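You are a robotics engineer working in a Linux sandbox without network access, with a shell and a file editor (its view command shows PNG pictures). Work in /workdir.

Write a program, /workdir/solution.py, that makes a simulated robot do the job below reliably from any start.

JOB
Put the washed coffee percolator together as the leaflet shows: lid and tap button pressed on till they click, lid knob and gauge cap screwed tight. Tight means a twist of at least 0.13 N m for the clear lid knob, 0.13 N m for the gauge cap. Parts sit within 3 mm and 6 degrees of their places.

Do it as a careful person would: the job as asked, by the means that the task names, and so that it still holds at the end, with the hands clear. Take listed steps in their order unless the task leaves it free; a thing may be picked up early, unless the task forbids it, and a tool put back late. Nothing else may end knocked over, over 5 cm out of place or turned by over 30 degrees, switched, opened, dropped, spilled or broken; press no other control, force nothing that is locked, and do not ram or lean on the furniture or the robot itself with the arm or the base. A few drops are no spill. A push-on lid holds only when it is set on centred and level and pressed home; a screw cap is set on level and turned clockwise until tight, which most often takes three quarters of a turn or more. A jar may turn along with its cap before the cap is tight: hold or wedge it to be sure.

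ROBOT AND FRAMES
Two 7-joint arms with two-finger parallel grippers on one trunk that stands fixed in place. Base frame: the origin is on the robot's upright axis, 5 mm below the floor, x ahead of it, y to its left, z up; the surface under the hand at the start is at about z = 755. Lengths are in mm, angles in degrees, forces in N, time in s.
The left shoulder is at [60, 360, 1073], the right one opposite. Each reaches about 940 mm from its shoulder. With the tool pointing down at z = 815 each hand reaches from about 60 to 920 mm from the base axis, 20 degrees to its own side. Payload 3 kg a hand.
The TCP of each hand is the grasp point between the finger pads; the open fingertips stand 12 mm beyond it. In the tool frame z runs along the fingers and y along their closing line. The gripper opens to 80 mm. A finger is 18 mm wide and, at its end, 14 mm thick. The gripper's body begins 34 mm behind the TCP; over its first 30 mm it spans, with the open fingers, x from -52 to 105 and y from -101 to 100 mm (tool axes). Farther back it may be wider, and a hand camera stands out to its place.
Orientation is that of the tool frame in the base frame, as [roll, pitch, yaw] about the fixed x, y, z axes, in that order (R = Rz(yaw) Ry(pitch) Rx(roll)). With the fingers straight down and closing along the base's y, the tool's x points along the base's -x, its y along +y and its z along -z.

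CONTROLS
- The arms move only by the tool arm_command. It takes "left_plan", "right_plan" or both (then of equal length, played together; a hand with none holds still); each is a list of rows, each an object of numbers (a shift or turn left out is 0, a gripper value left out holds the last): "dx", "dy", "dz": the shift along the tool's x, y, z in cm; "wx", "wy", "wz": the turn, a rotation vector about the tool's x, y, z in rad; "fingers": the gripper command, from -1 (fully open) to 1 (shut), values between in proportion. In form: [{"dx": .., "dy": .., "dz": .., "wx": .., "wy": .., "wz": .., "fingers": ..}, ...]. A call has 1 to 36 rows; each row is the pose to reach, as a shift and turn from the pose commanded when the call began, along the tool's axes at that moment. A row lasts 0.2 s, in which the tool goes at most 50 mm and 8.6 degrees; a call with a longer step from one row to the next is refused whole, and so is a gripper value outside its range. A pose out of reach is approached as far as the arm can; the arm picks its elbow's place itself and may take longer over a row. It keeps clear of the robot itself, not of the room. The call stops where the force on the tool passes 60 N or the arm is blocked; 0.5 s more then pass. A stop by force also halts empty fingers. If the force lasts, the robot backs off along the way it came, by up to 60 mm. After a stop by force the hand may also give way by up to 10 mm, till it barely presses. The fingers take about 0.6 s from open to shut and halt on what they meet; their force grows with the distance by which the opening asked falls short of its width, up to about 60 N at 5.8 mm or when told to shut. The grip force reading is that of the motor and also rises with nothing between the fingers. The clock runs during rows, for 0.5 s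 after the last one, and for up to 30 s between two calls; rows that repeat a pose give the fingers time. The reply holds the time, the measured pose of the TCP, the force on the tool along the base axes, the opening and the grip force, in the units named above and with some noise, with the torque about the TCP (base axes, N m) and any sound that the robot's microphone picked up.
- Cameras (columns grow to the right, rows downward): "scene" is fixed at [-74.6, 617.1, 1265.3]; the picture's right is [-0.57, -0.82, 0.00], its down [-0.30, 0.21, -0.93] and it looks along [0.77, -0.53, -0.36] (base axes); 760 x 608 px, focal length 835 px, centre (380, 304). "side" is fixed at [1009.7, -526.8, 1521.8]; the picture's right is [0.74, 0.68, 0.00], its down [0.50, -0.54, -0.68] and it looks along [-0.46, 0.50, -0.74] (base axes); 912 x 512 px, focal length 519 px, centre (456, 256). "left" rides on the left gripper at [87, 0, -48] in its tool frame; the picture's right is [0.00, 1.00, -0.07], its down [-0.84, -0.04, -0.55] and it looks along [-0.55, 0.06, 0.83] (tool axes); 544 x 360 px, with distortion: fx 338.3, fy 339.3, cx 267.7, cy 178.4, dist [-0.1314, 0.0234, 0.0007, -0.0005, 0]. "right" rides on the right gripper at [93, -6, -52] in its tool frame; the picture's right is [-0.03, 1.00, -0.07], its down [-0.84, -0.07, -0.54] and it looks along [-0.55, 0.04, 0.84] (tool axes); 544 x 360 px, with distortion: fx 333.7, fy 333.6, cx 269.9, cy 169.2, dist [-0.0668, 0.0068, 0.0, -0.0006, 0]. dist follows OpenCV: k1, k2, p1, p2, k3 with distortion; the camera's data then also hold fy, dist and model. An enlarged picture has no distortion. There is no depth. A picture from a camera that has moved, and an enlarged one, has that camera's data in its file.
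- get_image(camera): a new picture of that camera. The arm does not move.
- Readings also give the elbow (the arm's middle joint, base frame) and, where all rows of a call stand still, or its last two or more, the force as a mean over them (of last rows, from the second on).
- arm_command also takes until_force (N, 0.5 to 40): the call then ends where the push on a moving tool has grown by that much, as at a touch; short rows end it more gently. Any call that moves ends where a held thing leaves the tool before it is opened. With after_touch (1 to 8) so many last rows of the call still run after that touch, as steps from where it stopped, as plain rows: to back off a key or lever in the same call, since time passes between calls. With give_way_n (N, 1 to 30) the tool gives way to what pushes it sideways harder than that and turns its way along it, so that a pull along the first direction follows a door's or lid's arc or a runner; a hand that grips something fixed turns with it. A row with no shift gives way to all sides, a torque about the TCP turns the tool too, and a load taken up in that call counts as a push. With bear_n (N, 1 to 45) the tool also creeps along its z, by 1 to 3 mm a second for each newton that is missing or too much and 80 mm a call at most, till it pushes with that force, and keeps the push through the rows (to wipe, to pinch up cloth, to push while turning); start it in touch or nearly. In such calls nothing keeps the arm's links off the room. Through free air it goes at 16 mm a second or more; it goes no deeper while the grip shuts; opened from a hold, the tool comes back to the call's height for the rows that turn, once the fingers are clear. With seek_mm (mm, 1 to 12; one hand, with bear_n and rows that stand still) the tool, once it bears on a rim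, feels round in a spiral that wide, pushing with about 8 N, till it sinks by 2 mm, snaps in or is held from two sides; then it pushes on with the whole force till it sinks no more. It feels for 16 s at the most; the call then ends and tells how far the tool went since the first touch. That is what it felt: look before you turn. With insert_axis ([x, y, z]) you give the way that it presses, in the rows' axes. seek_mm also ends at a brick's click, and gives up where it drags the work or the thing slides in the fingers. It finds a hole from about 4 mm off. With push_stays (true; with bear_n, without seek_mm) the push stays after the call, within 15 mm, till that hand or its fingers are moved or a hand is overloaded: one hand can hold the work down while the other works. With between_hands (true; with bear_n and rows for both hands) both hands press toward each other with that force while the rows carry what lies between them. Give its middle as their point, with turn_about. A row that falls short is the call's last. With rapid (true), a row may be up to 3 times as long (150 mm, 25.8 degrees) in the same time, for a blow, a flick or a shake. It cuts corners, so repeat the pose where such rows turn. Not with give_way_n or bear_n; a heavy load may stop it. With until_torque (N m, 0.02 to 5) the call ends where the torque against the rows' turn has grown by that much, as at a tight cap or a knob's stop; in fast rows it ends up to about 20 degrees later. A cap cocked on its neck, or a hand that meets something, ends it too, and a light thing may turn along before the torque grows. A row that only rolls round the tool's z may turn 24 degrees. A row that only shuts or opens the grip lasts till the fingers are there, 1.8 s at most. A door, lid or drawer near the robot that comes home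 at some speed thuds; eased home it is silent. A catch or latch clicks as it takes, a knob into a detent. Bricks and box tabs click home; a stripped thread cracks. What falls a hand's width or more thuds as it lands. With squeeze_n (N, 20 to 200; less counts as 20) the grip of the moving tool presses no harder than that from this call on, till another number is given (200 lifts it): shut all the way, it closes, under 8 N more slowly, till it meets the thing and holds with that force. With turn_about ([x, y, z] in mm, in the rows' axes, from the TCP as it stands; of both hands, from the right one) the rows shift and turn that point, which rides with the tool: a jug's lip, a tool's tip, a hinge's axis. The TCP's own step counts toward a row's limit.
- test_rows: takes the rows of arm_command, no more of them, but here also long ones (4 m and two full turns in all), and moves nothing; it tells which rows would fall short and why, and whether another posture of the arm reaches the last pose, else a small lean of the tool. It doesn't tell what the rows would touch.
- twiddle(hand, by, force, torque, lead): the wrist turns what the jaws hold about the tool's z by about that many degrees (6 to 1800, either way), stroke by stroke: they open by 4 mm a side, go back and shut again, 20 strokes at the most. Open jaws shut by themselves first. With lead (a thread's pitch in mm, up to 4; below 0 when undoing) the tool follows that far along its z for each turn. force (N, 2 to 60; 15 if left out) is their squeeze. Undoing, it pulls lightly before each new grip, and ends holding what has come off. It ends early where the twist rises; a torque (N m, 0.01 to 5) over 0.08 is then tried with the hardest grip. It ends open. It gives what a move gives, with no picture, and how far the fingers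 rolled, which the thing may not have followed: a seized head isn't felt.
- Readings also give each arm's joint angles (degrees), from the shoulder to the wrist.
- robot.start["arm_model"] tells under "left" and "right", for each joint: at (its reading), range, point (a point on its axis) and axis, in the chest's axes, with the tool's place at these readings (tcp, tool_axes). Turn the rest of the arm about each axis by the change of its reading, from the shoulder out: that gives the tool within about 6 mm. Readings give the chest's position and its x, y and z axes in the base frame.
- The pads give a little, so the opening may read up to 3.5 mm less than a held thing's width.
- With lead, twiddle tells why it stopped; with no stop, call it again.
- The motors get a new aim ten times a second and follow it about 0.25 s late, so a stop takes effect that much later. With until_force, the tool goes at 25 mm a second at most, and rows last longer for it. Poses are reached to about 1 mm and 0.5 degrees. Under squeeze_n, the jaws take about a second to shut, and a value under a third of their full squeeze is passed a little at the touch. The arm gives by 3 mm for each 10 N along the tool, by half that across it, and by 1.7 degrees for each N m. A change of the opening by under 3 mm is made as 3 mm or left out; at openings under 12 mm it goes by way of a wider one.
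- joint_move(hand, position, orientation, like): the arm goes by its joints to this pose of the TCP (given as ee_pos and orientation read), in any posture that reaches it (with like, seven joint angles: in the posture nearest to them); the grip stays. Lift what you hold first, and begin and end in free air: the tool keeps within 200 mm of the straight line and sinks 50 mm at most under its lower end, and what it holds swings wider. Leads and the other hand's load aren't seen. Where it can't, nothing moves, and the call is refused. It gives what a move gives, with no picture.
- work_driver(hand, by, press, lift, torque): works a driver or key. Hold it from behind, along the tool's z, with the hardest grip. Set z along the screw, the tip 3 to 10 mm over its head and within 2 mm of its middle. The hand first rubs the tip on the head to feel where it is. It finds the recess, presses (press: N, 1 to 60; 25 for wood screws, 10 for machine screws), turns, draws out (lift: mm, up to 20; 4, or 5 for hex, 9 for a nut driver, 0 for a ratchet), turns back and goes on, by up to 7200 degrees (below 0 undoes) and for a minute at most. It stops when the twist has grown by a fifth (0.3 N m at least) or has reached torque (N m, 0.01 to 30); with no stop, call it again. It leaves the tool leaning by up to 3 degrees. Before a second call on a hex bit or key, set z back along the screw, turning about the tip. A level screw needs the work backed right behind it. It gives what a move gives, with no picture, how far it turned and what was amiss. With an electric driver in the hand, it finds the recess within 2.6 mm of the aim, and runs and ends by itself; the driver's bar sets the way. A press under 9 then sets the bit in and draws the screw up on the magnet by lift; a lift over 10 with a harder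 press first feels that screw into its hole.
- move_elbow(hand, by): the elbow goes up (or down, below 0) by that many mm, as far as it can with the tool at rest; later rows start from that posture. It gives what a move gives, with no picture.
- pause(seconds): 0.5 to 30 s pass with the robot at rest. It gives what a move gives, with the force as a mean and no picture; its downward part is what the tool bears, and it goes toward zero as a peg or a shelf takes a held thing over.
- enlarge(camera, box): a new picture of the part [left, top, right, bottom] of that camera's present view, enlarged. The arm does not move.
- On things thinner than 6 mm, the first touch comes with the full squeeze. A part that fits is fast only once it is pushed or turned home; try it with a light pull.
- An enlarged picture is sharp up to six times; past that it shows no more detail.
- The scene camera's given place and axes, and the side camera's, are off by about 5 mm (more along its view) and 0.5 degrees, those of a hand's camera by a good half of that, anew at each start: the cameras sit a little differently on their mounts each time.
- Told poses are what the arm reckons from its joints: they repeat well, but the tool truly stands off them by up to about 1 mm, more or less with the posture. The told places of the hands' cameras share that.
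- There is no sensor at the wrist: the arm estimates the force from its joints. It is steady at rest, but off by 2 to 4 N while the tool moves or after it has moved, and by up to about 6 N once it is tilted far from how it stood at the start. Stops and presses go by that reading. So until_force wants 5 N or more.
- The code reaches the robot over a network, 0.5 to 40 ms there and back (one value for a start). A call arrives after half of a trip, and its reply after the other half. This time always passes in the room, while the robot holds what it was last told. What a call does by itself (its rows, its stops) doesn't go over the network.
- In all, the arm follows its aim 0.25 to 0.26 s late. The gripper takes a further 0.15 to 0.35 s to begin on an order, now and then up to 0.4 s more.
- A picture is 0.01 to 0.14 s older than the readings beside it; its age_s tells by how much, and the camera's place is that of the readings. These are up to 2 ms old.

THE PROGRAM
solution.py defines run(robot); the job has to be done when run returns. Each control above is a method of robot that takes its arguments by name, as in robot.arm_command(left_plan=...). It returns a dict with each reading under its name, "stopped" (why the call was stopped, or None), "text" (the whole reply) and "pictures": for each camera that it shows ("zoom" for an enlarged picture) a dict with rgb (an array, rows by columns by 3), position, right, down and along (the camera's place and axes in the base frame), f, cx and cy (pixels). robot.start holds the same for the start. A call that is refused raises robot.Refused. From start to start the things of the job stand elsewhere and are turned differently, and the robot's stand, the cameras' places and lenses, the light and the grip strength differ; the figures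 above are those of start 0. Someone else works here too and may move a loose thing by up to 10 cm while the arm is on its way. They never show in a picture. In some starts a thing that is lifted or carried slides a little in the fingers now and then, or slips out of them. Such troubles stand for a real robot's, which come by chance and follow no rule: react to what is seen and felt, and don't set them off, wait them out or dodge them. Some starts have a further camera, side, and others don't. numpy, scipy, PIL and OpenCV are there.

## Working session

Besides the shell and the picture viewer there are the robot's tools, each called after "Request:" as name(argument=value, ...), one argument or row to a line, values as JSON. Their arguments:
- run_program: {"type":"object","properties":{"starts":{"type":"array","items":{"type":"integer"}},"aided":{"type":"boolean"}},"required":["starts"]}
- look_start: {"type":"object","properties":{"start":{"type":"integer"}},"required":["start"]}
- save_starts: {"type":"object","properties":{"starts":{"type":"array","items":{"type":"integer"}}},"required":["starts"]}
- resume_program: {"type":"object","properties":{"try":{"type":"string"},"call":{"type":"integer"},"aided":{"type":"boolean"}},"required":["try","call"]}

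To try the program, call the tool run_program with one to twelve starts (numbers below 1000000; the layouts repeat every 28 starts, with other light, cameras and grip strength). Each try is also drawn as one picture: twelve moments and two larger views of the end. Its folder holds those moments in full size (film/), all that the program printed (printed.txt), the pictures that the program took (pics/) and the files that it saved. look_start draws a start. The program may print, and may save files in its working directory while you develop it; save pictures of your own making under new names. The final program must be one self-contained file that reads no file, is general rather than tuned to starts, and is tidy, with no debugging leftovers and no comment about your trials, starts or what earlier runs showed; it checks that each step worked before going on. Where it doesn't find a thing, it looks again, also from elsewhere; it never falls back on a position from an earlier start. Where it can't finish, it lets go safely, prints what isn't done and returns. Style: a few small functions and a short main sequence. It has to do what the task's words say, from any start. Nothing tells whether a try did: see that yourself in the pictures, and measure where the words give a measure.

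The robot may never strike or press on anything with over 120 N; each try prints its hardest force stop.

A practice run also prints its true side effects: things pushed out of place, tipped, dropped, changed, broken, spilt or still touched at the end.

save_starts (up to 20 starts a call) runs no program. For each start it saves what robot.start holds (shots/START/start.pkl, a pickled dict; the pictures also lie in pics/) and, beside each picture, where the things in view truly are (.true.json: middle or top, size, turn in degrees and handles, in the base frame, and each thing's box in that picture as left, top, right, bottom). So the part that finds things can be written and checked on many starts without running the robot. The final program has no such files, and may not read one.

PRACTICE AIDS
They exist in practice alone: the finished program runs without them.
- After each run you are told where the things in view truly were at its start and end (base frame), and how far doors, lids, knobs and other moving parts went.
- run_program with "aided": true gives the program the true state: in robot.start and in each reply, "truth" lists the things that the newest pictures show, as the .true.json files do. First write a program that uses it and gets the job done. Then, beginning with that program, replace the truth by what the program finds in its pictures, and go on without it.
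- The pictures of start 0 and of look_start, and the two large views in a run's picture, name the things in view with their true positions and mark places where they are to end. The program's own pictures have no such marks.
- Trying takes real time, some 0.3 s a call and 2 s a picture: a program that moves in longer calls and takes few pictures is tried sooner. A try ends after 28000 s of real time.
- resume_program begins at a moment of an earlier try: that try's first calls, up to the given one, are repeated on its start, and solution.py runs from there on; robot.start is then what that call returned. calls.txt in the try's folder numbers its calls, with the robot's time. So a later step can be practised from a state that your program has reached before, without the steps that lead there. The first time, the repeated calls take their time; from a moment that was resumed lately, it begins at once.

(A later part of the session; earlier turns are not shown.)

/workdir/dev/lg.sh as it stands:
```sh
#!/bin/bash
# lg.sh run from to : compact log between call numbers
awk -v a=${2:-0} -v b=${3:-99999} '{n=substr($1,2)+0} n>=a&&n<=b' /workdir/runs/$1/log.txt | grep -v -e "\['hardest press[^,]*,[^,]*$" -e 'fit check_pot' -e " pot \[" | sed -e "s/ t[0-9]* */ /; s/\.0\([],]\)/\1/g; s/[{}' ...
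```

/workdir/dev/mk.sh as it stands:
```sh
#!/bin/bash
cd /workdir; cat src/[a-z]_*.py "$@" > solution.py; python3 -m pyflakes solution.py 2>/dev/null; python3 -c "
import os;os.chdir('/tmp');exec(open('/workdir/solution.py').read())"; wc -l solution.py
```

```bash
cd /workdir; cat src/e_bench.py; cat dev/fv.py
```

```text
# ------------------------------------------------------------------ the work place

class Bench:
    """The hands, and what is known of the pot, the loose parts and what stands round them."""

    def __init__(self, robot):
        self.hands = [Hand(robot, side) for side in ("left", "right")]
        self.pot, self.top, self.middle, self.backdrop, self.trays = frame([650, 0, 755]), RIM, None, [], []
        self.fitted, self.brought, self.loose, self.snags, self.misses, self.surveys = [], None, {}, [], [], 0

    @property
    def scale(self):
        return norm(self.pot[:3, 0])

    def place(self, part, height):
        return self.pot @ frame(part.site + height * UP, turn(bearing(part.site) * UP))

    def percolator(self):
        """Clouds of points on the outside of the percolator, as far as it is built."""
        return ([apply(self.pot, cloud) for cloud in POT]
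                + [apply(self.place(part, part.seat), part.shape.cloud) for part in self.fitted[5:]])

    def surroundings(self, but=None):
        """Points on the backdrop, the trays' rims, the loose parts and whatever the fingers have run into."""
        edges = [widened(corners, by) for corners in self.trays for by in (0, -9)]
        rims = [np.linspace(a, b, 60) for corners in edges for a, b in zip(corners, np.roll(corners, 1, 0))]
        loose = [apply(pose, shape.cloud) for shape, pose in self.loose.items() if shape is not but]
        return np.vstack([*self.backdrop, *rims, *loose, *self.snags])

    def obstacles(self, but=None):
        return np.vstack([*self.percolator(), self.surroundings(but)])

    def ground(self, spots):
        """The height of the table or the tray under each spot."""
        return self.pot[2, 3] + 4.7 * np.any([within(widened(corners, 9), spots) for corners in self.trays], 0)

    def likely(self, spots):
        """How likely a part is at each spot: less so away from the trays."""
        near = [within(np.vstack([widened(corners, by) for corners in self.trays]), spots) for by in (25, 70)]
        return .4 + .3 * sum(near)

    def confirm(self, found, spot, trouble):
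        """Go on if a part was found at a spot; else note that it was sought there in vain."""
        if not found:
            self.misses.append(spot)
            raise Trouble(trouble)

    def inset(self, spot):
        """How far a spot lies inside the part of the table that the trays span."""
        return depth(np.vstack(self.trays), spot)

    def parked(self, hand):
        return hand.aimed(apply(self.pot, 170 * UP), 55, 15, 480)

    def in_turn(self):
        """The hands in the order in which they can leave: those at work from the top down, else the inner one first."""
        return sorted(self.hands, key=lambda hand: -hand.at[2] if hand.way else
                      (hand.at[1] - self.parked(hand)[1, 3]) * hand.sign)

    def park(self, but=None):
        """Take the hands out of the way, with their cameras on the pot."""
        for hand in self.in_turn():
            if hand is not but and hand.distance(self.parked(hand)) > 10:
                hand.move(self.parked(hand))
                hand.unwind(self.parked(hand))

    def other(self, hand):
        return self.hands[hand is self.hands[0]]

    def enter(self, hand, way):
        """Bring a hand to the upper end of a way down, with the other hand making room if it is idle."""
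        other = self.other(hand)
        lack = 350 - min((other.at[1] - pose[1, 3]) * other.sign for pose in way)
        if lack > 60 and not other.way:
            other.move(shifted(other.pose, lack * other.sign * Y))
        hand.move(shifted(hand.pose, max(0, way[-1][2, 3] - hand.at[2]) * UP), way[-1])
        hand.way = way


def find_pot(bench):
    """Find the pot from afar, and the first time also the table's height."""
    heights, unsure = (range(720, 785, 6), 6) if bench.middle is None else (bench.middle[2:], 0)
    for x, y in (380, 230), (470, 280), (320, 280):
        for hand in bench.hands:
            hand.move(frame([x, y * hand.sign, 1250], attitude(-28 * hand.sign, 7)))
        views = [hand.look() for hand in bench.hands]
        pot, spots = frame(axes=bench.pot[:3, :3]), grid(range(350, 900, 5), range(-280, 281, 5), heights)
        scores = sweep(views, BODY if bench.top is RIM else COVER, pot, spots).mean(0)
        bench.pot, found = fit(views, bench.top, shifted(pot, spots[scores.argmax()]), [6, 6, unsure])
        if found.mean() > .3:
            return views
    raise Trouble("the pot is not to be seen")


def calibrate(bench):
    """Learn from the pot's rim how the cameras sit on the hands, and the pot's exact place and size."""
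    rim, pots, views = apply(bench.pot, RIM.middle), [], []

    def unknowns(x):
        pot = frame(rim + 10 * x[:3], np.eye(3) * (1 + .03 * x[3])) @ frame(-RIM.middle)
        return pot, frame(3 * x[4:7], turn(.4 * x[7:]))

    def scene(x):
        pot, mount = unknowns(x)
        return [(view, RIM, inv(view.given @ mount) @ pot) for view in views if view.hand is hand]

    bench.park()
    for hand in bench.hands:
        for aim in ((-20, 0, 230), (20, 30, 220), (30, 0, 300, (.3 * hand.sign, -.2)), (30, -12, 180),
                    (90, 0, 230, (-.25 * hand.sign, 0))):
            hand.move(hand.aimed(rim, *aim))
            views.append(hand.look(rim, 115))
        bench.park()
        views.append(hand.look(rim - 40 * UP, 150))
        x, found = adjust(scene, np.zeros(10), 10)
        need(found.mean() > .45, "the pot's rim does not show well")
        pot, hand.mount = unknowns(x)
        pots.append(pot)
    bench.pot = np.mean(pots, 0)
    for hand, pot in zip(bench.hands, pots):
        hand.bias = apply(bench.pot, RIM.middle) - apply(pot, RIM.middle)
        hand.note(hand.reply)
    return views


def find_front(bench, views):
    """Turn the pot's frame so that the tap and the gauge lie where the views show them."""
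    turns = np.array([turn(angle * UP) for angle in np.arange(0, 360, .5)])
    scores = sum(sweep(views, shape, bench.pot, turns @ bench.pot[:3, :3] @ site).mean(0)
                 for shape, site in ((GAUGE, AT_GAUGE), (TAP, AT_TAP)))
    bench.pot = bench.pot @ frame(axes=turns[scores.argmax()])


def check_pot(bench):
    """Park the hands and see where the pot stands now."""
    for _ in range(2):
        bench.park()
        views = [hand.look(apply(bench.pot, 150 * UP), 150) for hand in bench.hands]
        fits = {top: fit(views, top, bench.pot, [4, 4, 0]) for top in (RIM, COVER)}
        top = max(fits, key=lambda top: fits[top][1].mean())
        if fits[top][1].mean() > .3:
            bench.pot, bench.top = fits[top][0], top
            return find_front(bench, views)
        find_pot(bench)
    raise Trouble("the pot does not show well")


def find_leaflet(bench, views):
    """Find the leaflet's stand, which overhangs the table in front of a counter, by its front edge."""
    edge, spots = grid([0], range(-170, 171, 10), [0], [0], [1], [0], [0]), grid(range(70, 330), [0], [151])
    poses = [frame(bench.pot[:3, 3], turn(angle * UP)) for angle in np.arange(-14, 14, .5)]
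    scores = np.array([np.mean([view.match(edge, pose, spots) for view in views], 0) for pose in poses])
    pose, spot = np.unravel_index(scores.argmax(), scores.shape)
    bench.backdrop = [apply(shifted(poses[pose], spots[spot]), cloud) for cloud in (LEAFLET, COUNTER)]


def find_trays(bench, views):
    """Find the corners of the green trays' rims."""
    corner = bench.middle + [-360, -560, 14]
    spots = corner + 2 * grid(range(380), range(560), [0])
    green = np.sort([view.colours(spots) @ GREEN for view in views], 0)[-2].reshape(380, -1)
    mask = cv2.morphologyEx(np.uint8(green > .6 * np.percentile(green, 90)), cv2.MORPH_OPEN, np.ones((5, 5)))
    mask = cv2.morphologyEx(mask, cv2.MORPH_CLOSE, np.ones((45, 1)), borderValue=0)
    patches = cv2.findContours(mask, cv2.RETR_EXTERNAL, cv2.CHAIN_APPROX_SIMPLE)[0]
    bench.trays = [corner + cv2.boxPoints(cv2.minAreaRect(patch)) @ [2 * Y, 2 * X]
                   for patch in patches if cv2.contourArea(patch) > 9000]


def rate(stations, shape, pose, shifts):
    """How well a shape shows from the two stations that see it best, for each shift of its pose."""
    scores = np.sort([sweep(views, shape, pose, shifts).max(0) for views in stations], 0)[-2:].mean(0)
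    if shape in TINTS:
        spots = shifts[:, None] + apply(pose, shape.middle + 9 * np.array([X, Y, -X, -Y]))
        tint = np.max([view.colours(spots).mean(1) @ TINTS[shape] for views in stations for view in views], 0)
        scores *= tint.clip(.3, 1)
    return scores


def rate_alone(stations, shape, pose, shifts):
    """The same, less what also shows beyond the shape's ends, as the long edges of trays and tables do."""
    beyond = min(shape.height + 12, 145) * pose[:3, 2]
    scores = rate(stations, shape, pose, np.vstack([shifts, shifts + beyond, shifts - beyond])).reshape(3, -1)
    return scores[0] - scores[1:].max(0).clip(0) * (tilt(pose) > 45)


def vet(bench, stations, shape, pose):
    """Fit a shape to the enlarged views of a place and score it: lower where it was sought in vain, 0 if too faint.

    The stem must show in all of the views, foot and all.
    """
    shares = {view: view.shown(apply(pose, shape.cloud)) for views in stations for view in views[1:]}
    shares = {view: share for view, share in shares.items() if share > .2}
    if not shares:
        return 0, pose
    pose, found = fit_resting([*shares], shape, pose, 1.5, bench.ground(pose[:3, 3]))
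    if shape is STEM:
        score = (11 * rate_alone(stations, STEM, pose, CENTRE[None]) * np.average(found, 0, [*shares.values()]) ** 3
                 * np.sqrt(rate(stations, FOOT, pose, CENTRE[None]).clip(.03)))
    else:
        score = rate_alone([views[1:] for views in stations], shape, pose, CENTRE[None]) * found.max()
    spot = apply(pose, shape.middle)
    score, missed = score[0] * bench.likely(spot), sum(norm((spot - miss)[:2]) < 15 for miss in bench.misses)
    return (score > .045) * score * .6 ** missed, pose


def search(bench, stations, shape, tilts):
    """The best place for a shape that rests at one of these tilts, with its score."""
    long, candidates, corners = shape.height > 100, [], np.vstack(bench.trays)[:, :2]
    low, high = corners.min(0) - [60, 110], corners.max(0) + [70, 110]
    if shape is SOCKET and TUBE in bench.loose:
        low, high = apply(bench.loose[TUBE], TUBE.middle)[:2] + [[-120], [120]]
    for slant in tilts:
        lying = slant % 180 > 0
        coarse = [views[:1] if lying and long else views[1:] for views in stations]
        pitch = 4 if lying and long else 2
        spots = grid(*map(np.arange, low, high, [pitch] * 2), [0])
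        spots[:, 2] = bench.ground(spots)
        for swing in range(0, 360, 5 if long else 24) if lying else [0]:
            axes = bench.scale * turn(swing * UP) @ turn(slant * Y)
            pose = frame(-axes @ shape.middle * [1, 1, 0] - (shape.cloud @ axes[2]).min() * UP, axes)
            if lying and not swing:
                middles = spots + apply(pose, shape.middle)
                spots = spots[np.max([views[0].colours(middles) @ GREEN for views in stations], 0) < .07]
            near = spots[np.argsort(rate(coarse, shape, pose, spots) * bench.likely(spots))[-100:]]
            scores = rate_alone(coarse, shape, pose, near) * bench.likely(near)
            candidates += [(scores[i], shifted(pose, near[i])) for i in peaks(scores, near, 2 if lying else 5)]
    return max((vet(bench, stations, shape, pose) for _, pose in sorted(candidates, key=first)[-40:]), key=first)


def survey(bench, wanted):
    """Look over both sides of the table, from new places each time, and find the loose things."""
    stations = []
    ahead, aside, inward = [(0, 235, 10), (-50, 250, 35), (40, 130, -10), (20, 320, 20)][bench.surveys % 4]
    bench.surveys += 1
    bench.park()
    for hand in bench.hands:
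        for aim in (inward, -10, 520), (inward + 70, -8, 450):
            hand.move(hand.aimed(bench.middle + [ahead, aside * hand.sign, 0], *aim))
            stations.append([hand.look(), *map(hand.zoom, grid([.275, .725], [.275, .725]), [.275] * 4)])
            hand.mask_fingers(*stations[-1])
        bench.park()
    views = sum(stations, [])
    for view, cloud in product(views, bench.percolator() + bench.backdrop):
        view.cover(cloud)
    if len(bench.trays) < 2:
        find_trays(bench, [station[0] for station in stations])
        need(len(bench.trays) > 1, "the trays are not to be seen")
    socket, bench.loose = bench.loose.get(SOCKET), {}
    for shape in LID, STEM, BASKET, SPREADER, TUBE, BUTTON, KNOB, COLLAR, CAP, SOCKET, SPRING:
        if any(part.shape is shape for part in bench.fitted):
            continue
        score, pose = (1, socket) if shape is SOCKET and socket is not None else search(bench, stations, shape, [0])
        if shape is wanted.shape and wanted.tilts and score < .2:
            score, pose = max((score, pose), search(bench, stations, shape, wanted.tilts), key=first)
        if score > 0:
            bench.loose[shape] = pose
            for view in views:
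                view.cover(apply(pose, shape.cloud))
"""fv.py RUN n [n...] -> /tmp/fv.png : draw logged fits"""
import sys,pickle,glob
exec(''.join(open(f).read() for f in sorted(glob.glob('/workdir/src/[a-z]_*.py'))))
np.set_printoptions(precision=2, suppress=True, linewidth=200)
class H: mount=np.eye(4); bias=np.zeros(3)
def unpack(d):
    g=inv(d['camera']); v=View(dict(rgb=cv2.imdecode(d['rgb'],1),f=d['f'],cx=d['centre'][0]+.5,cy=d['centre'][1]+.5,position=g[:3,3],right=g[:3,0],down=g[:3,1],along=g[:3,2]),H)
    v.open=cv2.imdecode(d['open'],0); v.side=d['side']; return v
def fits(run):
    f=open('/workdir/runs/%s/fits.pkl'%run,'rb')
    while True:
        try: yield pickle.load(f)
        except Exception: return
def draw(v,shape,pose,size=500,crop=True,dots=True):
    p=v.camera@pose; px=v.trace(v.outline(shape,p,7),p)[0]
    c=(px.max(0)+px.min(0))/2; h=(px.max(0)-px.min(0)).max()*.62+10
    if not crop or h>v.size[0]/2: c=v.size/2; h=v.size[0]/2
    k=size/2/h; M=np.array([[k,0,size/2-k*c[0]],[0,k,size*.4-k*c[1]]])
    im=cv2.warpAffine(v.rgb,M,(size,int(size*.8)),flags=cv2.INTER_CUBIC)
    if dots:
        for q in px: cv2.circle(im,tuple(np.int32((M@[*q,1])*16)),14,(255,0,0),-1,cv2.LINE_AA,4)
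    return im
def sheet(ims,cols,out='/tmp/fv.png'):
    while len(ims)%cols: ims.append(ims[0]*0)
    cv2.imwrite(out,np.vstack([np.hstack(ims[i:i+cols]) for i in range(0,len(ims),cols)])[...,::-1])
if __name__=='__main__':
    ims=[]; jobs=[]
    for a in sys.argv[1:]:
        if '_' in a: jobs.append((a,[]))
        else: jobs[-1][1].append(a)
    for run,ns in jobs:
        for n,who,sn,vs,pose,fr,ab,p,f in fits(run):
            if str(n) in ns or str(n)+sn in ns:
                for d,ff in zip(vs,f):
                    im=draw(unpack(d),globals()[sn],p); cv2.putText(im,'%s %d %s %s %.2f'%(run[9:],n,who,sn,ff),(4,14),0,.5,(255,255,0),1); ims.append(im)
    sheet(ims,min(len(ims),3 if len(ims)!=4 else 2))
```

```bash
cd /workdir; OMP_NUM_THREADS=1 python3 dev/fv.py 061_start202 64 061_start174 64 107; W=170 N=200 dev/lg.sh 061_start184 | grep -v "search [^S]\|search S[PO]" | head -70
```

```text
#4 fit find_pot RIM [0.76 0.48] d [-1.82 0.2 -1.1] at [633.2 100.2 957.5] tilt 0.0 
#30 == pump stem 
#58 search STEM 0.00 [499. -126. 830.] tilt 0 true [660 453 763] tilt 94 z[734 792]
#58 search STEM 0.07 [660. 455. 768.] tilt 90 true [660 453 763] tilt 94 z[734 792]
#58 plan_pick left risk 3.25 [726.74 448.6 774.75] [-5.28 -25. 0.] up [-53. 0. 241.]
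#64 fit see_part STEM [0.61 0.69] d [0.08 -1.18 -5.52] at [660.3 453.6 762.9] tilt 94.5 true [660 453 763] tilt 94 z[734 792]
#64 fit see_part STEM [0.42 0.27] d [0.72 2.35 0.01] at [660.9 457.1 769.] tilt 89.3 true [660 453 763] tilt 94 z[734 792]
#66 left force: 6 [727. 446.6 767.8] yaw -6 F [1.3 -2.5 0.4] Tz -0.24 w 16.3 ["STOP force]
#67 left force: 6 [727.3 446.9 767.8] yaw -6 F [0.7 -2.7 1] Tz -0.33 w 16.3 ["STOP force]
#67 !! TROUBLE something is in the way of the pump stem @ [fetch pick take_hold reach need] true [661 453 763] tilt 94 z[734 792]
#71 == pump stem again
#99 search STEM 0.00 [424. -185. 825.] tilt 0 true [663 463 763] tilt 94 z[730 797]
#99 search STEM 0.20 [663. 463. 762.] tilt 94 true [663 463 763] tilt 94 z[730 797]
#99 plan_pick left risk 13.03 [729.1 452.25 764.88] [-8.87 -25. -0.] up [-55. 0. 251.]
#99 remedies [(10.6 move_ p stem) (8.0 move_ plate) (9.8 g [55 -95]) (10.5 g [-0 -80]) (13.1 g [-61 -73]) (10.5 g [69 -40]) (13.1 g [-22 -27]) (19.3 g [55 -95]) (20.0 g [
#99 plan_pick left risk 0.50 [699.51 419.42 766.42] [-120. 0. 0.] up [0. 0. 250.]
#105 fit see_part SPREADER [0.75 0.59] d [-0.58 0.35 -0.03] at [698.9 419.8 758.] tilt 0.3 true [699 420 758] tilt 0 z[749 767]
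#105 fit see_part SPREADER [0.74 0.58] d [-0.58 0.36 0.45] at [698.9 419.8 758.1] tilt 0.0 true [699 420 758] tilt 0 z[749 767]
#107 left force: 6 [698.5 419.7 766.3] yaw -120 F [-0.2 -0.5 0.9] Tz -0.12 w 28.6 
#111 left squeeze_n: 45 [698.6 419.6 766.4] yaw -120 F [0.4 -2 1.4] Tz 0.13 w 20.4 
#114 tray_change 0.0304
#115 left force: 6 [698.6 420.1 766.6] yaw -120 F [1.2 -2.2 0.9] Tz -0.18 w 20.4 
#117 !! TROUBLE the spreader plate is stuck fast in the trays rim @ [fetch move_aside pick try_lifting] true [664 460 763] tilt 94 z[730 796]
```

View /tmp/fv.png

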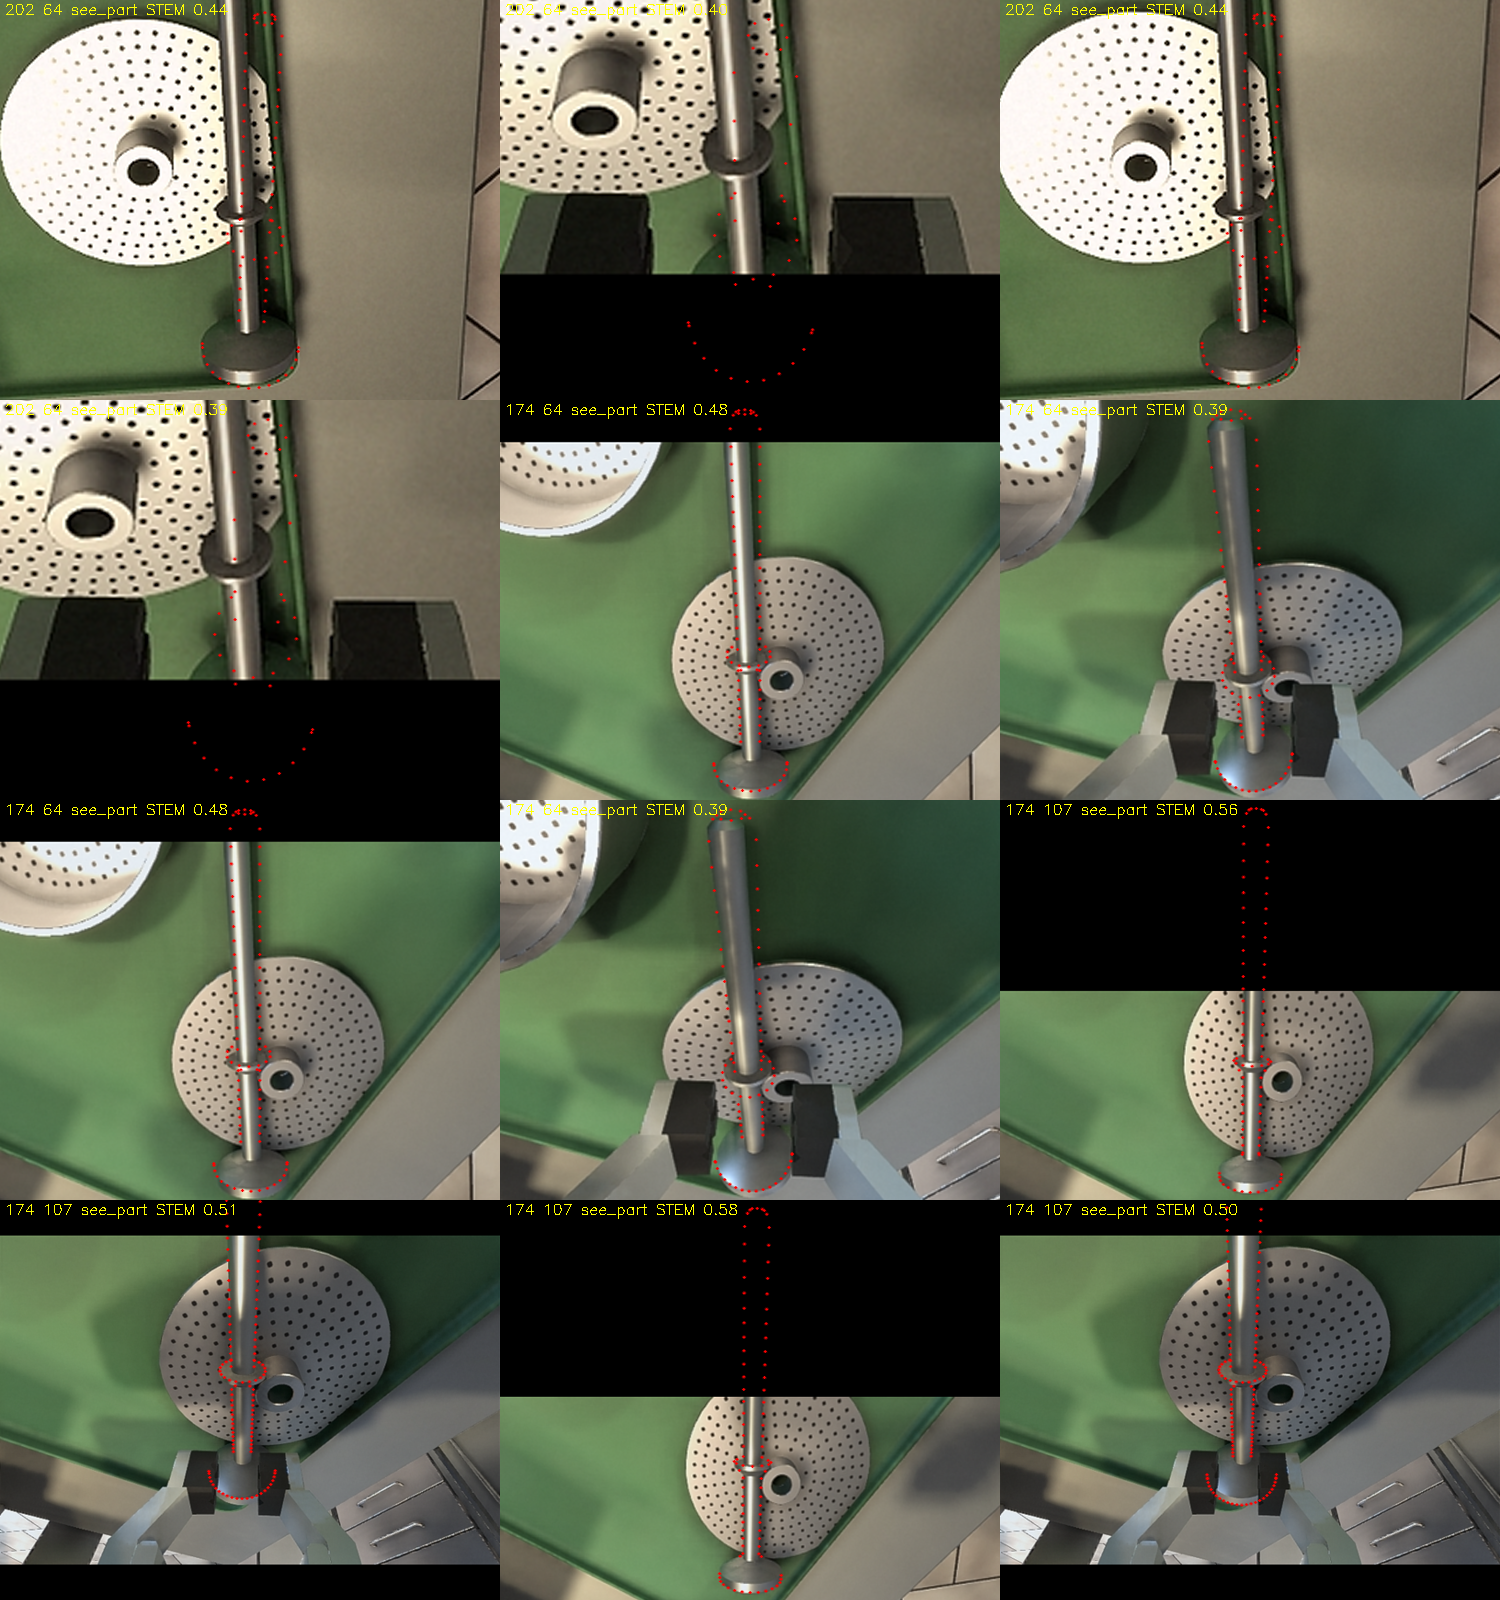

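```bash
cd /workdir; ls -lt dev | head -40; ls -dt runs/* | head -130 | tr '\n' ' ' | sed 's/runs\///g; s/_start/:/g'; python3 -c "
import cv2,numpy as np,glob
fs=glob.glob('runs/061_start174/lift*.png')+glob.glob('runs/061_start184/lift*.png')+glob.glob('runs/061_start239/lift*.png')[:2]
print(fs)
ims=[cv2.imread(f) for f in fs]
cv2.imwrite('/tmp/l.png',np.vstack(ims))"
```

```text
total 4236
-rw-r--r-- 1 agent agent    1383 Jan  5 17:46 lift3.py
-rw-r--r-- 1 agent agent    5578 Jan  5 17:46 dbg2.py
-rw-r--r-- 1 agent agent    1506 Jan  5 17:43 lift2.py
-rw-r--r-- 1 agent agent    2024 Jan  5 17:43 lifts.py
-rw-r--r-- 1 agent agent    1776 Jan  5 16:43 lr.py
-rw-r--r-- 1 agent agent     602 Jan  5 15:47 mem.py
-rw-r--r-- 1 agent agent    1568 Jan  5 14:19 fk.py
-rw-r--r-- 1 agent agent     430 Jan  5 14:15 ins.py
-rw-r--r-- 1 agent agent    1503 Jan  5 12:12 sv2.py
-rw-r--r-- 1 agent agent     847 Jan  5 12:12 res.py
-rw-r--r-- 1 agent agent     754 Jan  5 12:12 st.py
-rwxr-xr-x 1 agent agent     447 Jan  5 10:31 ll.sh
-rwxr-xr-x 1 agent agent     491 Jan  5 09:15 lg.sh
-rw-r--r-- 1 agent agent    1334 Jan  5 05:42 lf.py
-rw-r--r-- 1 agent agent    1402 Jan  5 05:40 sp.py
-rw-r--r-- 1 agent agent    1398 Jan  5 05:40 sv.py
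-rw-r--r-- 1 agent agent     832 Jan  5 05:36 where.py
-rw-r--r-- 1 agent agent     506 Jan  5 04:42 w3.py
-rw-r--r-- 1 agent agent     960 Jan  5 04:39 w4.py
-rw-r--r-- 1 agent agent    2191 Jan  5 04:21 w1.py
-rw-r--r-- 1 agent agent    1050 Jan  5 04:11 w2.py
-rw-r--r-- 1 agent agent     777 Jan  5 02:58 sa.py
-rw-r--r-- 1 agent agent    2440 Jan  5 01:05 t10.py
-rw-r--r-- 1 agent agent     559 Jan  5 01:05 gv.py
-rw-r--r-- 1 agent agent     542 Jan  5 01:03 e9.py
-rw-r--r-- 1 agent agent    1257 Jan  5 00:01 t13.py
-rw-r--r-- 1 agent agent    1942 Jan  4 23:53 t12.py
-rw-r--r-- 1 agent agent    1393 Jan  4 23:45 t9.py
-rw-r--r-- 1 agent agent    1440 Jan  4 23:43 t11.py
-rwxr-xr-x 1 agent agent     387 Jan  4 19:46 rs.sh
-rw-r--r-- 1 agent agent    1892 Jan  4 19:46 fv.py
-rw-r--r-- 1 agent agent     236 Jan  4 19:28 sub.py
-rwxr-xr-x 1 agent agent     211 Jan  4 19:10 mk.sh
-rw-r--r-- 1 agent agent 2273096 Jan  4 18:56 m.png
-rw-r--r-- 1 agent agent    2333 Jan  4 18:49 t8.py
-rw-r--r-- 1 agent agent    1868 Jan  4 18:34 t7.py
drwxr-xr-x 2 agent agent    4096 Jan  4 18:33 src_v0
-rw-r--r-- 1 agent agent    1768 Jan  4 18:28 t6.py
-rw-r--r-- 1 agent agent    2077 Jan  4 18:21 t5.py
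061:239 061:230 061:132 061:183 061:211 061:191 061:241 061:202 061:184 061:174 060:241 059:239 058:241 058:195 058:194 058:190 058:230 058:239 058:227 058:236 058:242 058:232 057:234 057:240 057:241 057:237 057:243 057:235 057:238 057:242 057:239 057:236 056:230 056:226 056:231 056:229 056:233 056:228 056:224 056:225 056:227 056:232 055:216 055:174 055:181 055:165 055:172 055:182 055:166 055:167 055:179 055:184 055:191 055:183 054:155 054:146 054:188 054:156 054:163 054:164 054:161 054:162 054:170 054:157 054:159 054:154 053:150 053:153 053:140 053:147 053:145 053:144 053:141 053:149 053:160 053:146 053:151 053:142 052:48 052:20 052:44 052:12 051:8 051:6 051:44 051:41 051:18 051:12 050:52 050:65 050:43 050:49 050:44 050:41 049:27 049:30 049:39 049:47 049:26 049:23 048:17 048:5 048:22 048:19 048:8 048:18 048:12 048:3 047:9 046:9 045:9 044:8 043:3 042:3 041:3 040:3 039:3 038:3 037:9 037:4 037:7 037:5 037:14 037:3 036:18 035:18 034:12 033:34 033:28 033:10 ['runs/061_start174/lift116.png', 'runs/061_start184/lift114.png', 'runs/061_start239/lift110.png', 'runs/061_start239/lift89.png']
```

View /tmp/l.png

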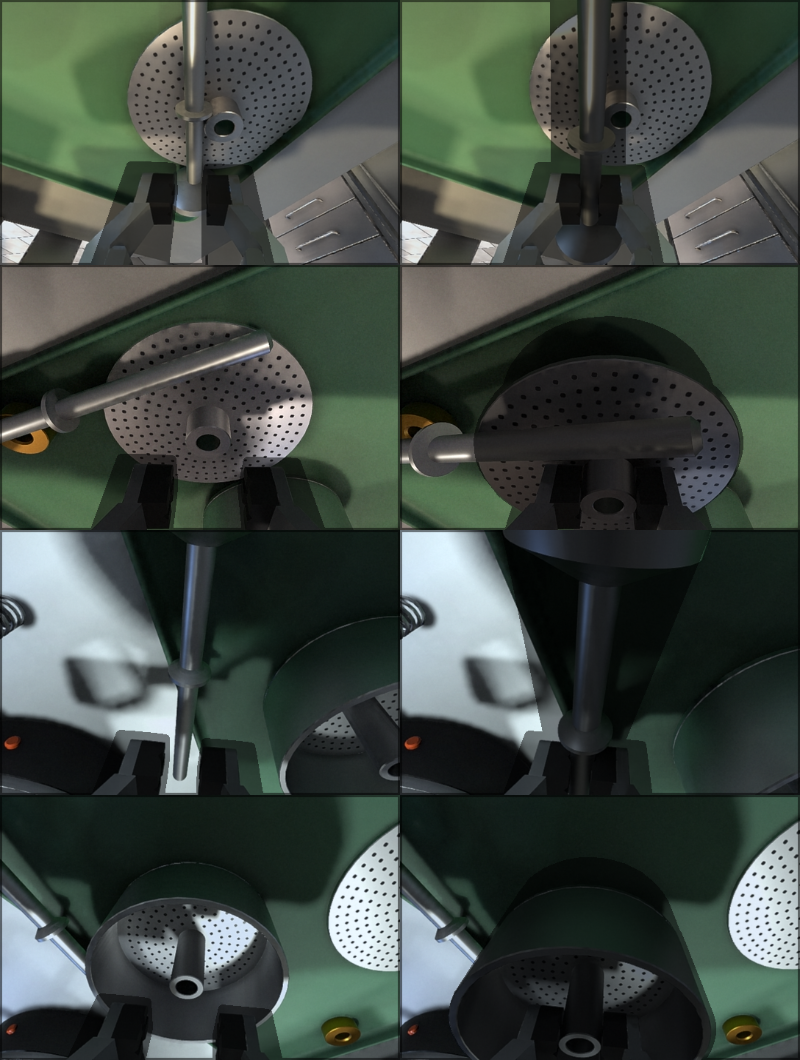

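```bash
cd /workdir; for r in 034_start12 035_start18 036_start18 038_start3 039_start3 040_start3 041_start3 042_start3 043_start3 044_start8; do echo "=== $r"; wc -l runs/$r/solution.py runs/$r/printed.txt | head -2 | tr '\n' ' '; echo; done; for r in 043_start3 044_start8; do echo "=== $r"; tail -32 runs/$r/solution.py | cut -c1-220; head -30 runs/$r/printed.txt | cut -c1-200; done
```

```text
=== 034_start12
 1420 runs/034_start12/solution.py     7 runs/034_start12/printed.txt 
=== 035_start18
 1420 runs/035_start18/solution.py    11 runs/035_start18/printed.txt 
=== 036_start18
 1420 runs/036_start18/solution.py     5 runs/036_start18/printed.txt 
=== 038_start3
 1445 runs/038_start3/solution.py    15 runs/038_start3/printed.txt 
=== 039_start3
 1445 runs/039_start3/solution.py    13 runs/039_start3/printed.txt 
=== 040_start3
 1434 runs/040_start3/solution.py    11 runs/040_start3/printed.txt 
=== 041_start3
 1446 runs/041_start3/solution.py    12 runs/041_start3/printed.txt 
=== 042_start3
 1445 runs/042_start3/solution.py     6 runs/042_start3/printed.txt 
=== 043_start3
 1431 runs/043_start3/solution.py     5 runs/043_start3/printed.txt 
=== 044_start8
 1431 runs/044_start8/solution.py     5 runs/044_start8/printed.txt 
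=== 043_start3
    log(' done',tr(part.shape))
_run=run
def run(robot):
    t0=time.process_time()
    try: _run(Spy(robot))
    except SystemExit as e: print(e)
    print('t',ST['t'],'calls',ST['n'],'cpu %.0f'%(time.process_time()-t0))

# ---------------- resume support
def rebuild(robot,state):
    r=robot.pause(seconds=.5)
    pics={s:robot.get_image(camera=s)['pictures'][s] for s in('left','right')}
    robot.start=dict(r,pictures=pics,arm_model={'left':{'point':[[60,360,0]]},'right':{'point':[[60,-360,0]]}})
    robot.start.setdefault('chest position',[0,0,1073])
    b=Bench(robot); d=pickle.loads(state); b.pot=d['pot']; b.trays=d['trays']; b.fitted=PARTS[:d['fitted']]; b.surveys=d['surveys']
    b.loose={globals()[k]:v for k,v in d['loose'].items()}; b.top=COVER if d['fitted']>5 else RIM
    L=d['leaflet']; ax=turn(wrap(bearing(L[3]-L[0])-bearing(LEAFLET[-1]-LEAFLET[0]))*UP); b.leaflet=(LEAFLET-LEAFLET[0])@ax.T+L[0]
    for h,(m,bias) in zip(b.hands,d['hands']): h.mount,h.bias=m,bias; h.note(h.reply)
    return b
STATE= b'\x80\x04\x95Q\t\x00\x00\x00\x00\x00\x00}\x94(\x8c\x03pot\x94\x8c\x16numpy._core.multiarray\x94\x8c\x0c_reconstruct\x94\x93\x94\x8c\x05numpy\x94\x8c\x07ndarray\x94\x93\x94K\x00\x85\x94C\x01b\x94\x87\x94R\x94(K\x0
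def run(robot):
    robot=Spy(robot); b=rebuild(robot,STATE)
    hand=min(b.hands,key=lambda h:h.at[2])
    def test(tag):
        tw=[]
        for by in 3,2,2,2,-3,-2,-2,-2:
            hand.twist(by,3); tw.append(np.sign(by)*hand.torque)
        print(tag,np.round(tw,2),'%.2f'%np.mean(tw))
    test('down')
    hand.move(shifted(hand.pose,6*UP),step=10); test('6')
    hand.move(shifted(hand.pose,14*UP),step=10); test('20')
    hand.move(shifted(hand.pose,-19*UP),step=10); hand.open(hand.width+14); hand.move(shifted(hand.pose,30*UP),step=10); test('air'); test('air')
down [ 0.   -0.01 -0.05 -0.08  0.05  0.14  0.08  0.16] 0.04
6 [-0.2  -0.07 -0.21 -0.02  0.14  0.01 -0.04  0.07] -0.04
20 [-0.1  -0.18 -0.15 -0.22  0.16  0.14  0.02 -0.07] -0.05
air [-0.16 -0.06  0.   -0.15  0.2   0.23  0.21  0.25] 0.07
air [-0.16 -0.15 -0.15 -0.07  0.01  0.06  0.05  0.13] -0.04
=== 044_start8
    log(' done',tr(part.shape))
_run=run
def run(robot):
    t0=time.process_time()
    try: _run(Spy(robot))
    except SystemExit as e: print(e)
    print('t',ST['t'],'calls',ST['n'],'cpu %.0f'%(time.process_time()-t0))

# ---------------- resume support
def rebuild(robot,state):
    r=robot.pause(seconds=.5)
    pics={s:robot.get_image(camera=s)['pictures'][s] for s in('left','right')}
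    robot.start=dict(r,pictures=pics,arm_model={'left':{'point':[[60,360,0]]},'right':{'point':[[60,-360,0]]}})
    robot.start.setdefault('chest position',[0,0,1073])
    b=Bench(robot); d=pickle.loads(state); b.pot=d['pot']; b.trays=d['trays']; b.fitted=PARTS[:d['fitted']]; b.surveys=d['surveys']
    b.loose={globals()[k]:v for k,v in d['loose'].items()}; b.top=COVER if d['fitted']>5 else RIM
    L=d['leaflet']; ax=turn(wrap(bearing(L[3]-L[0])-bearing(LEAFLET[-1]-LEAFLET[0]))*UP); b.leaflet=(LEAFLET-LEAFLET[0])@ax.T+L[0]
    for h,(m,bias) in zip(b.hands,d['hands']): h.mount,h.bias=m,bias; h.note(h.reply)
    return b
STATE= b'\x80\x04\x95Q\t\x00\x00\x00\x00\x00\x00}\x94(\x8c\x03pot\x94\x8c\x16numpy._core.multiarray\x94\x8c\x0c_reconstruct\x94\x93\x94\x8c\x05numpy\x94\x8c\x07ndarray\x94\x93\x94K\x00\x85\x94C\x01b\x94\x87\x94R\x94(K\x0
def run(robot):
    robot=Spy(robot); b=rebuild(robot,STATE)
    hand=min(b.hands,key=lambda h:h.at[2])
    def test(tag):
        tw=[]
        for by in 3,2,2,2,-3,-2,-2,-2:
            hand.twist(by,3); tw.append(np.sign(by)*hand.torque)
        print(tag,np.round(tw,2),'%.2f'%np.mean(tw))
    test('down')
    hand.move(shifted(hand.pose,6*UP),step=10); test('6')
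    hand.move(shifted(hand.pose,14*UP),step=10); test('20')
    hand.move(shifted(hand.pose,-19*UP),step=10); hand.open(hand.width+14); hand.move(shifted(hand.pose,30*UP),step=10); test('air'); test('air')
down [0.17 0.29 0.22 0.17 0.27 0.08 0.22 0.2 ] 0.20
6 [ 0.07 -0.04  0.06  0.11  0.09  0.16  0.07  0.2 ] 0.09
20 [ 0.04 -0.05 -0.05 -0.01  0.15  0.09  0.12  0.15] 0.06
air [-0.07 -0.07 -0.06 -0.08  0.08  0.07  0.01 -0.02] -0.02
air [ 0.1  -0.02 -0.05 -0.03  0.1   0.08  0.06  0.07] 0.04
```

```bash
cd /workdir; for r in 038_start3 039_start3 040_start3 041_start3 042_start3; do echo "=== $r"; sed -n '/^STATE/,$p' runs/$r/solution.py | tail -n +4 | cut -c1-170; head -16 runs/$r/printed.txt | cut -c1-160; done 2>&1 | awk '!s[$0]++'; cat dev/rs.sh dev/res.py
```

```text
=== 038_start3
    hand=min(b.hands,key=lambda h:norm(h.at-at)); helper=b.other(hand)
    hand.way=[hand.pose,shifted(hand.pose,30*UP),shifted(hand.pose,[-50,0,240])]
    tray=min(b.trays,key=lambda t:norm(t.mean(0)-at))
    mids=(tray+np.roll(tray,1,0))/2; ns=unit(tray.mean(0)-mids); ds=((at-mids)*ns).sum(1); inward=ns[ds.argmin()]
    print('gaps',ds,'inward',inward)
    opts=[]
    for d,a,lean in product((130,160,190,220),range(-60,61,15),(0,20,35,50)):
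        p=at+d*turn(a*UP)@inward; p[2]=b.ground(p)+droop(lean)+2
        if within(widened(tray,-35),p):
            pl=plan(b,helper,[frame(p,attitude(bearing(at-p)+k,lean)) for k in(-30,0,30)],0)
            opts.append((pl.risk+(a/25)**2+((190-d-2*lean)/20 if 190-d-2*lean>0 else 0),d,a,lean,pl.way))
    r,d,a,lean,way=min(opts,key=first); print('helper',r,d,a,lean,way[0][:3,3],helper.angles(way[0]))
    def show(tag):
        r=robot.get_image(camera='scene'); T=[(t['name'][:9],t['centre'],t.get('tilt'),t.get('yaw')) for t in r['truth'] if t['name'] in(NM[part.shape],'green parts tray'
        print(tag,hand.at,r[hand.side+'_force'],r[hand.side+'_ft_torque'],hand.width,'| H',helper.at,r[helper.side+'_force'],T)
    helper.shut(40); b.enter(helper,way); helper.move(way[1],step=CAREFUL); print(helper.feel(shifted(way[0],-8*UP))); helper.bear(45,push_stays=True)
    hand.shut(60); show('held')
    pull=unit((way[0][:3,3]-at)*[1,1,0])
    for k in range(14):
        hand.command(hand.rows([shifted(hand.pose,s*3*pull) for s in(.33,.66,1,1)]))
        F=hand.reply[hand.side+'_force']; print(k,hand.at,F,hand.reply[hand.side+'_ft_torque'],hand.width,hand.reply['stopped'])
        if k%4==3: show('')
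        if norm(F)>52 or hand.width<5: break
    show('end')
gaps [108.35 193.38 252.28  41.24] inward [-0.11 -0.99  0.  ]
helper 3.711530857012253 220 -45 0 [641.82 109.5  768.66] [68.6  0.   0. ]
True
Traceback (most recent call last):
  File "solution.py", line 1438, in run
  File "solution.py", line 1436, in show
    print(tag,hand.at,r[hand.side+'_force'],r[hand.side+'_ft_torque'],hand.width,'| H',helper.at,r[helper.side+'_force'],T)
                      ~^^^^^^^^^^^^^^^^^^^^
KeyError: 'left_force'
=== 039_start3
        r=robot.pause(seconds=.5); hand.note(r); helper.note(r); print(tag,hand.at,r[hand.side+'_force'],r[hand.side+'_ft_torque'],hand.width,'| H',helper.at,r[helper.sid
held [814.31 252.93 775.01] [5.9, 6.0, 3.8] [0.41, 0.06, -0.37] 20.4 | H [645.99 113.07 767.69] [-10.4, -6.2, 46.2] [('spreader ', [814.0, 253.0, 766.0], 5, 144
0 [813.41 252.93 774.91] [13.0, 6.6, 0.2] [0.45, 0.16, -0.39] 20.4 None
1 [811.71 252.63 775.01] [17.7, 10.0, -1.1] [0.5, 0.17, -0.37] 20.4 None
2 [810.31 252.43 775.21] [17.7, 11.8, -0.4] [0.57, 0.26, -0.41] 20.4 None
3 [808.61 252.33 775.41] [16.5, 14.8, 3.8] [0.46, 0.2, -0.43] 20.4 None
 [808.41 251.83 775.51] [19.9, 14.1, 1.6] [0.51, 0.04, -0.43] 20.4 | H [643.49 111.57 767.69] [-17.6, -13.1, 47.4] [('spreader ', [809.0, 255.0, 766.0], 5, 145.
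4 [807.11 251.43 775.71] [18.7, 16.4, 3.8] [0.57, 0.2, -0.32] 20.4 None
5 [805.31 250.83 776.11] [23.3, 17.1, -8.4] [0.5, 0.03, -0.42] 20.0 None
6 [795.61 236.53 775.61] [-5.7, 3.2, 12.1] [0.03, 0.21, -0.14] 0.0 stopped in row 4 (left hand): the held thing left the tool; the commanded pose is now the mea
end [795.71 236.53 775.71] [-1.7, 1.4, 1.3] [-0.05, 0.07, -0.15] 0.0 | H [646.79 114.07 767.69] [-4.5, -2.4, 43.6] [('spreader ', [805.0, 262.0, 766.0], 5, 148.
=== 040_start3
    hand=min(b.hands,key=lambda h:norm(h.at-at))
        r=robot.pause(seconds=.5); hand.note(r); print(tag,hand.at,r[hand.side+'_force'],hand.width,r[hand.side+'_grasp_force'],T[:2])
    hand.open(28); hand.move(shifted(hand.pose,40*UP))
    out=heading(85); tip=at+42.5*out; tip[2]=755
    axes=min((attitude(-5,0,r) for r in(13,-13)),key=lambda a:(a[:,1]*np.sign(a[:,1]@out))[2])
    tool=frame(tip-12*axes[:,2],axes)
    hand.move(shifted(tool,40*UP),shifted(tool,20*UP),step=15); print(hand.feel(shifted(tool,-3*UP))); show('down')
    hand.shut(200); show('shut')
    for k in range(3): robot.pause(seconds=10); show('wait')
    for k in range(4): hand.open(hand.width+5); hand.shut(200); print(hand.width)
down [817.61 292.33 767.81] [-2.4, -2.2, 4.1] 28.4 0.2 [('spreader ', [813.0, 248.0, 766.0], 5, 142.0), ('green par', [733.0, 179.0, 757.0], 0, -96.0)]
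shut [818.21 292.33 769.71] [-0.5, -1.2, 5.6] 3.6 56.8 [('spreader ', [815.0, 249.0, 765.0], 5, 144.0), ('green par', [737.0, 179.0, 757.0], 0, -95.0)]
wait [818.11 292.33 769.81] [-0.8, -1.1, 6.7] 3.6 56.9 [('spreader ', [815.0, 249.0, 765.0], 5, 144.0), ('green par', [738.0, 179.0, 757.0], 0, -95.0)]
wait [818.21 292.33 770.11] [-1.0, -1.5, 8.5] 3.2 57.0 [('spreader ', [816.0, 249.0, 765.0], 5, 144.0), ('green par', [738.0, 178.0, 757.0], 0, -95.0)]
wait [818.21 292.33 770.11] [-1.4, -0.9, 5.9] 3.2 56.4 [('spreader ', [816.0, 249.0, 765.0], 5, 144.0), ('green par', [738.0, 178.0, 757.0], 0, -95.0)]
3.2
end [818.11 292.63 770.01] [1.0, 0.2, 1.0] 3.2 57.1 [('spreader ', [817.0, 249.0, 765.0], 5, 144.0), ('green par', [739.0, 178.0, 757.0], 0, -95.0)]
=== 041_start3
    pull=unit((helper.at-at)*[1,1,0]); mid=hand.at.copy()
    hand.open(40); hand.move(shifted(hand.pose,3*UP)); tool=frame(mid-1*UP,attitude(bearing(pull)+90,0)); hand.move(shifted(tool,4*UP)); hand.feel(shifted(tool,-3*UP))
    hand.shut(200); show('held'); p0=hand.pose.copy()
    for k in range(1,14):
        hand.command(hand.rows([shifted(p0,(k+s)*2*pull) for s in(0,.5,1,1,1,1)]))
        F=hand.reply[hand.side+'_force']; print(k,hand.at,F,hand.width,hand.reply['stopped'])
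        if k%4==0: show('')
        if norm(F)>54 or hand.width<5 or hand.reply['stopped']: break
held [815.41 253.63 774.51] [7.7, 9.7, 2.4] [0.18, 0.18, -0.45] 20.0 | H [645.69 113.57 767.79] [-7.4, -3.9, 46.5] [('spreader ', [813.0, 256.0, 766.0], 5, 145.
1 [812.51 252.63 774.91] [13.3, 12.9, -0.3] 20.8 None
2 [811.71 250.83 774.91] [11.0, 15.8, 1.2] 20.0 None
3 [810.71 250.83 775.31] [14.6, 16.7, 1.0] 20.0 None
4 [809.31 250.13 775.51] [21.7, 21.2, -0.5] 20.0 None
 [809.21 249.93 775.51] [18.9, 22.0, 1.9] [-0.05, 0.12, -0.58] 20.0 | H [642.29 109.27 767.69] [-20.8, -17.4, 47.1] [('spreader ', [808.0, 251.0, 766.0], 5, 145
5 [807.41 249.13 775.51] [24.2, 25.9, 2.8] 20.0 None
6 [807.51 249.73 774.81] [0.1, 2.2, 2.1] 20.0 stopped in row 3 (right hand): the force on the tool passed its limit at 63 N (the readings are from after the sto
end [807.01 249.33 775.11] [-2.1, 1.0, 3.2] [-0.08, 0.4, -0.44] 20.0 | H [641.09 108.27 767.69] [2.0, 1.8, 1.2] [('spreader ', [806.0, 250.0, 766.0], 5, 146.0),
=== 042_start3
        T=robot.get_image(camera='scene')['truth']; p=[t for t in T if t['name']==NM[part.shape]][0]; t=min((t for t in T if t['name']=='green parts tray'),key=lambda t:n
        r=robot.pause(seconds=.5); hand.note(r); helper.note(r)
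        print(tag,hand.at.round(1),r[hand.side+'_force'],'| H',helper.at.round(1),r[helper.side+'_force'],'rel',(turn(-t['yaw']*UP)@np.subtract(p['centre'],t['centre'])).
    helper.shut(40); b.enter(helper,way); helper.move(way[1],step=CAREFUL); print(helper.feel(shifted(way[0],-8*UP))); helper.bear(34,push_stays=True)
    for k in range(12):
        r=hand.command([{}]*1 and [{'dx':0}]*30,bear_n=min(45,30+3*k),insert_axis=(hand.pose[:3,:3].T@pull).tolist(),push_stays=True)
        show(k)
        if hand.width<5 or r['stopped']: print(r['stopped']); break
held [814.3 252.2 774.4] [5.7, 7.6, 2.6] | H [644.3 112.8 767.8] [-7.7, -3.7, 35.7] rel [-76.5  71.6   9. ] 239.0 5 tray [735.0, 184.0] -95.0
0 [801.4 244.7 775.8] [-0.2, 0.3, -0.6] | H [642.5 110.5 767.9] [1.6, 1.9, 1.7] rel [-75.3  71.7   9. ] 240.0 5 tray [728.0, 171.0] -91.0
stopped in row 15 (right hand): the force on the tool passed its limit at 75 N (the readings are from after the stop); the commanded pose is now the measured on
#!/bin/bash
# rs.sh statefile [script]: build a solution that resumes with that state
cd /workdir; python3 -c "print('STATE=',repr(open('$1','rb').read()))" > /tmp/state.py
cat > /tmp/cont.py <<'F'
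def run(robot):
    b=rebuild(Spy(robot),STATE); print(all(persist(b,mount,p) for p in PARTS[len(b.fitted):])); b.park()
F
dev/mk.sh dev/dbg2.py dev/res.py /tmp/state.py ${2:-/tmp/cont.py}

# ---------------- resume support
def rebuild(robot,state):
    r=robot.pause(seconds=.5)
    pics={s:robot.get_image(camera=s)['pictures'][s] for s in('left','right')}
    robot.start=dict(r,pictures=pics,arm_model={'left':{'point':[[60,360,0]]},'right':{'point':[[60,-360,0]]}})
    robot.start.setdefault('chest position',[0,0,1073])
    b=Bench(robot); d=pickle.loads(state); b.pot=d['pot']; b.trays=d['trays']; b.fitted=PARTS[:d['fitted']]; b.surveys=d['surveys']
    b.loose={globals()[k]:v for k,v in d['loose'].items()}; b.top=COVER if d['fitted']>5 else RIM
    L=d['leaflet']; ax=turn(wrap(bearing(L[3]-L[0])-bearing(LEAFLET[-1]-LEAFLET[0]))*UP); b.backdrop=[(c-LEAFLET[0])@ax.T+L[0] for c in (LEAFLET,COUNTER)]; b.leaflet=b.backdrop[0]
    for h,(m,bias) in zip(b.hands,d['hands']): h.mount,h.bias=m,bias; h.note(h.reply)
    return b
```

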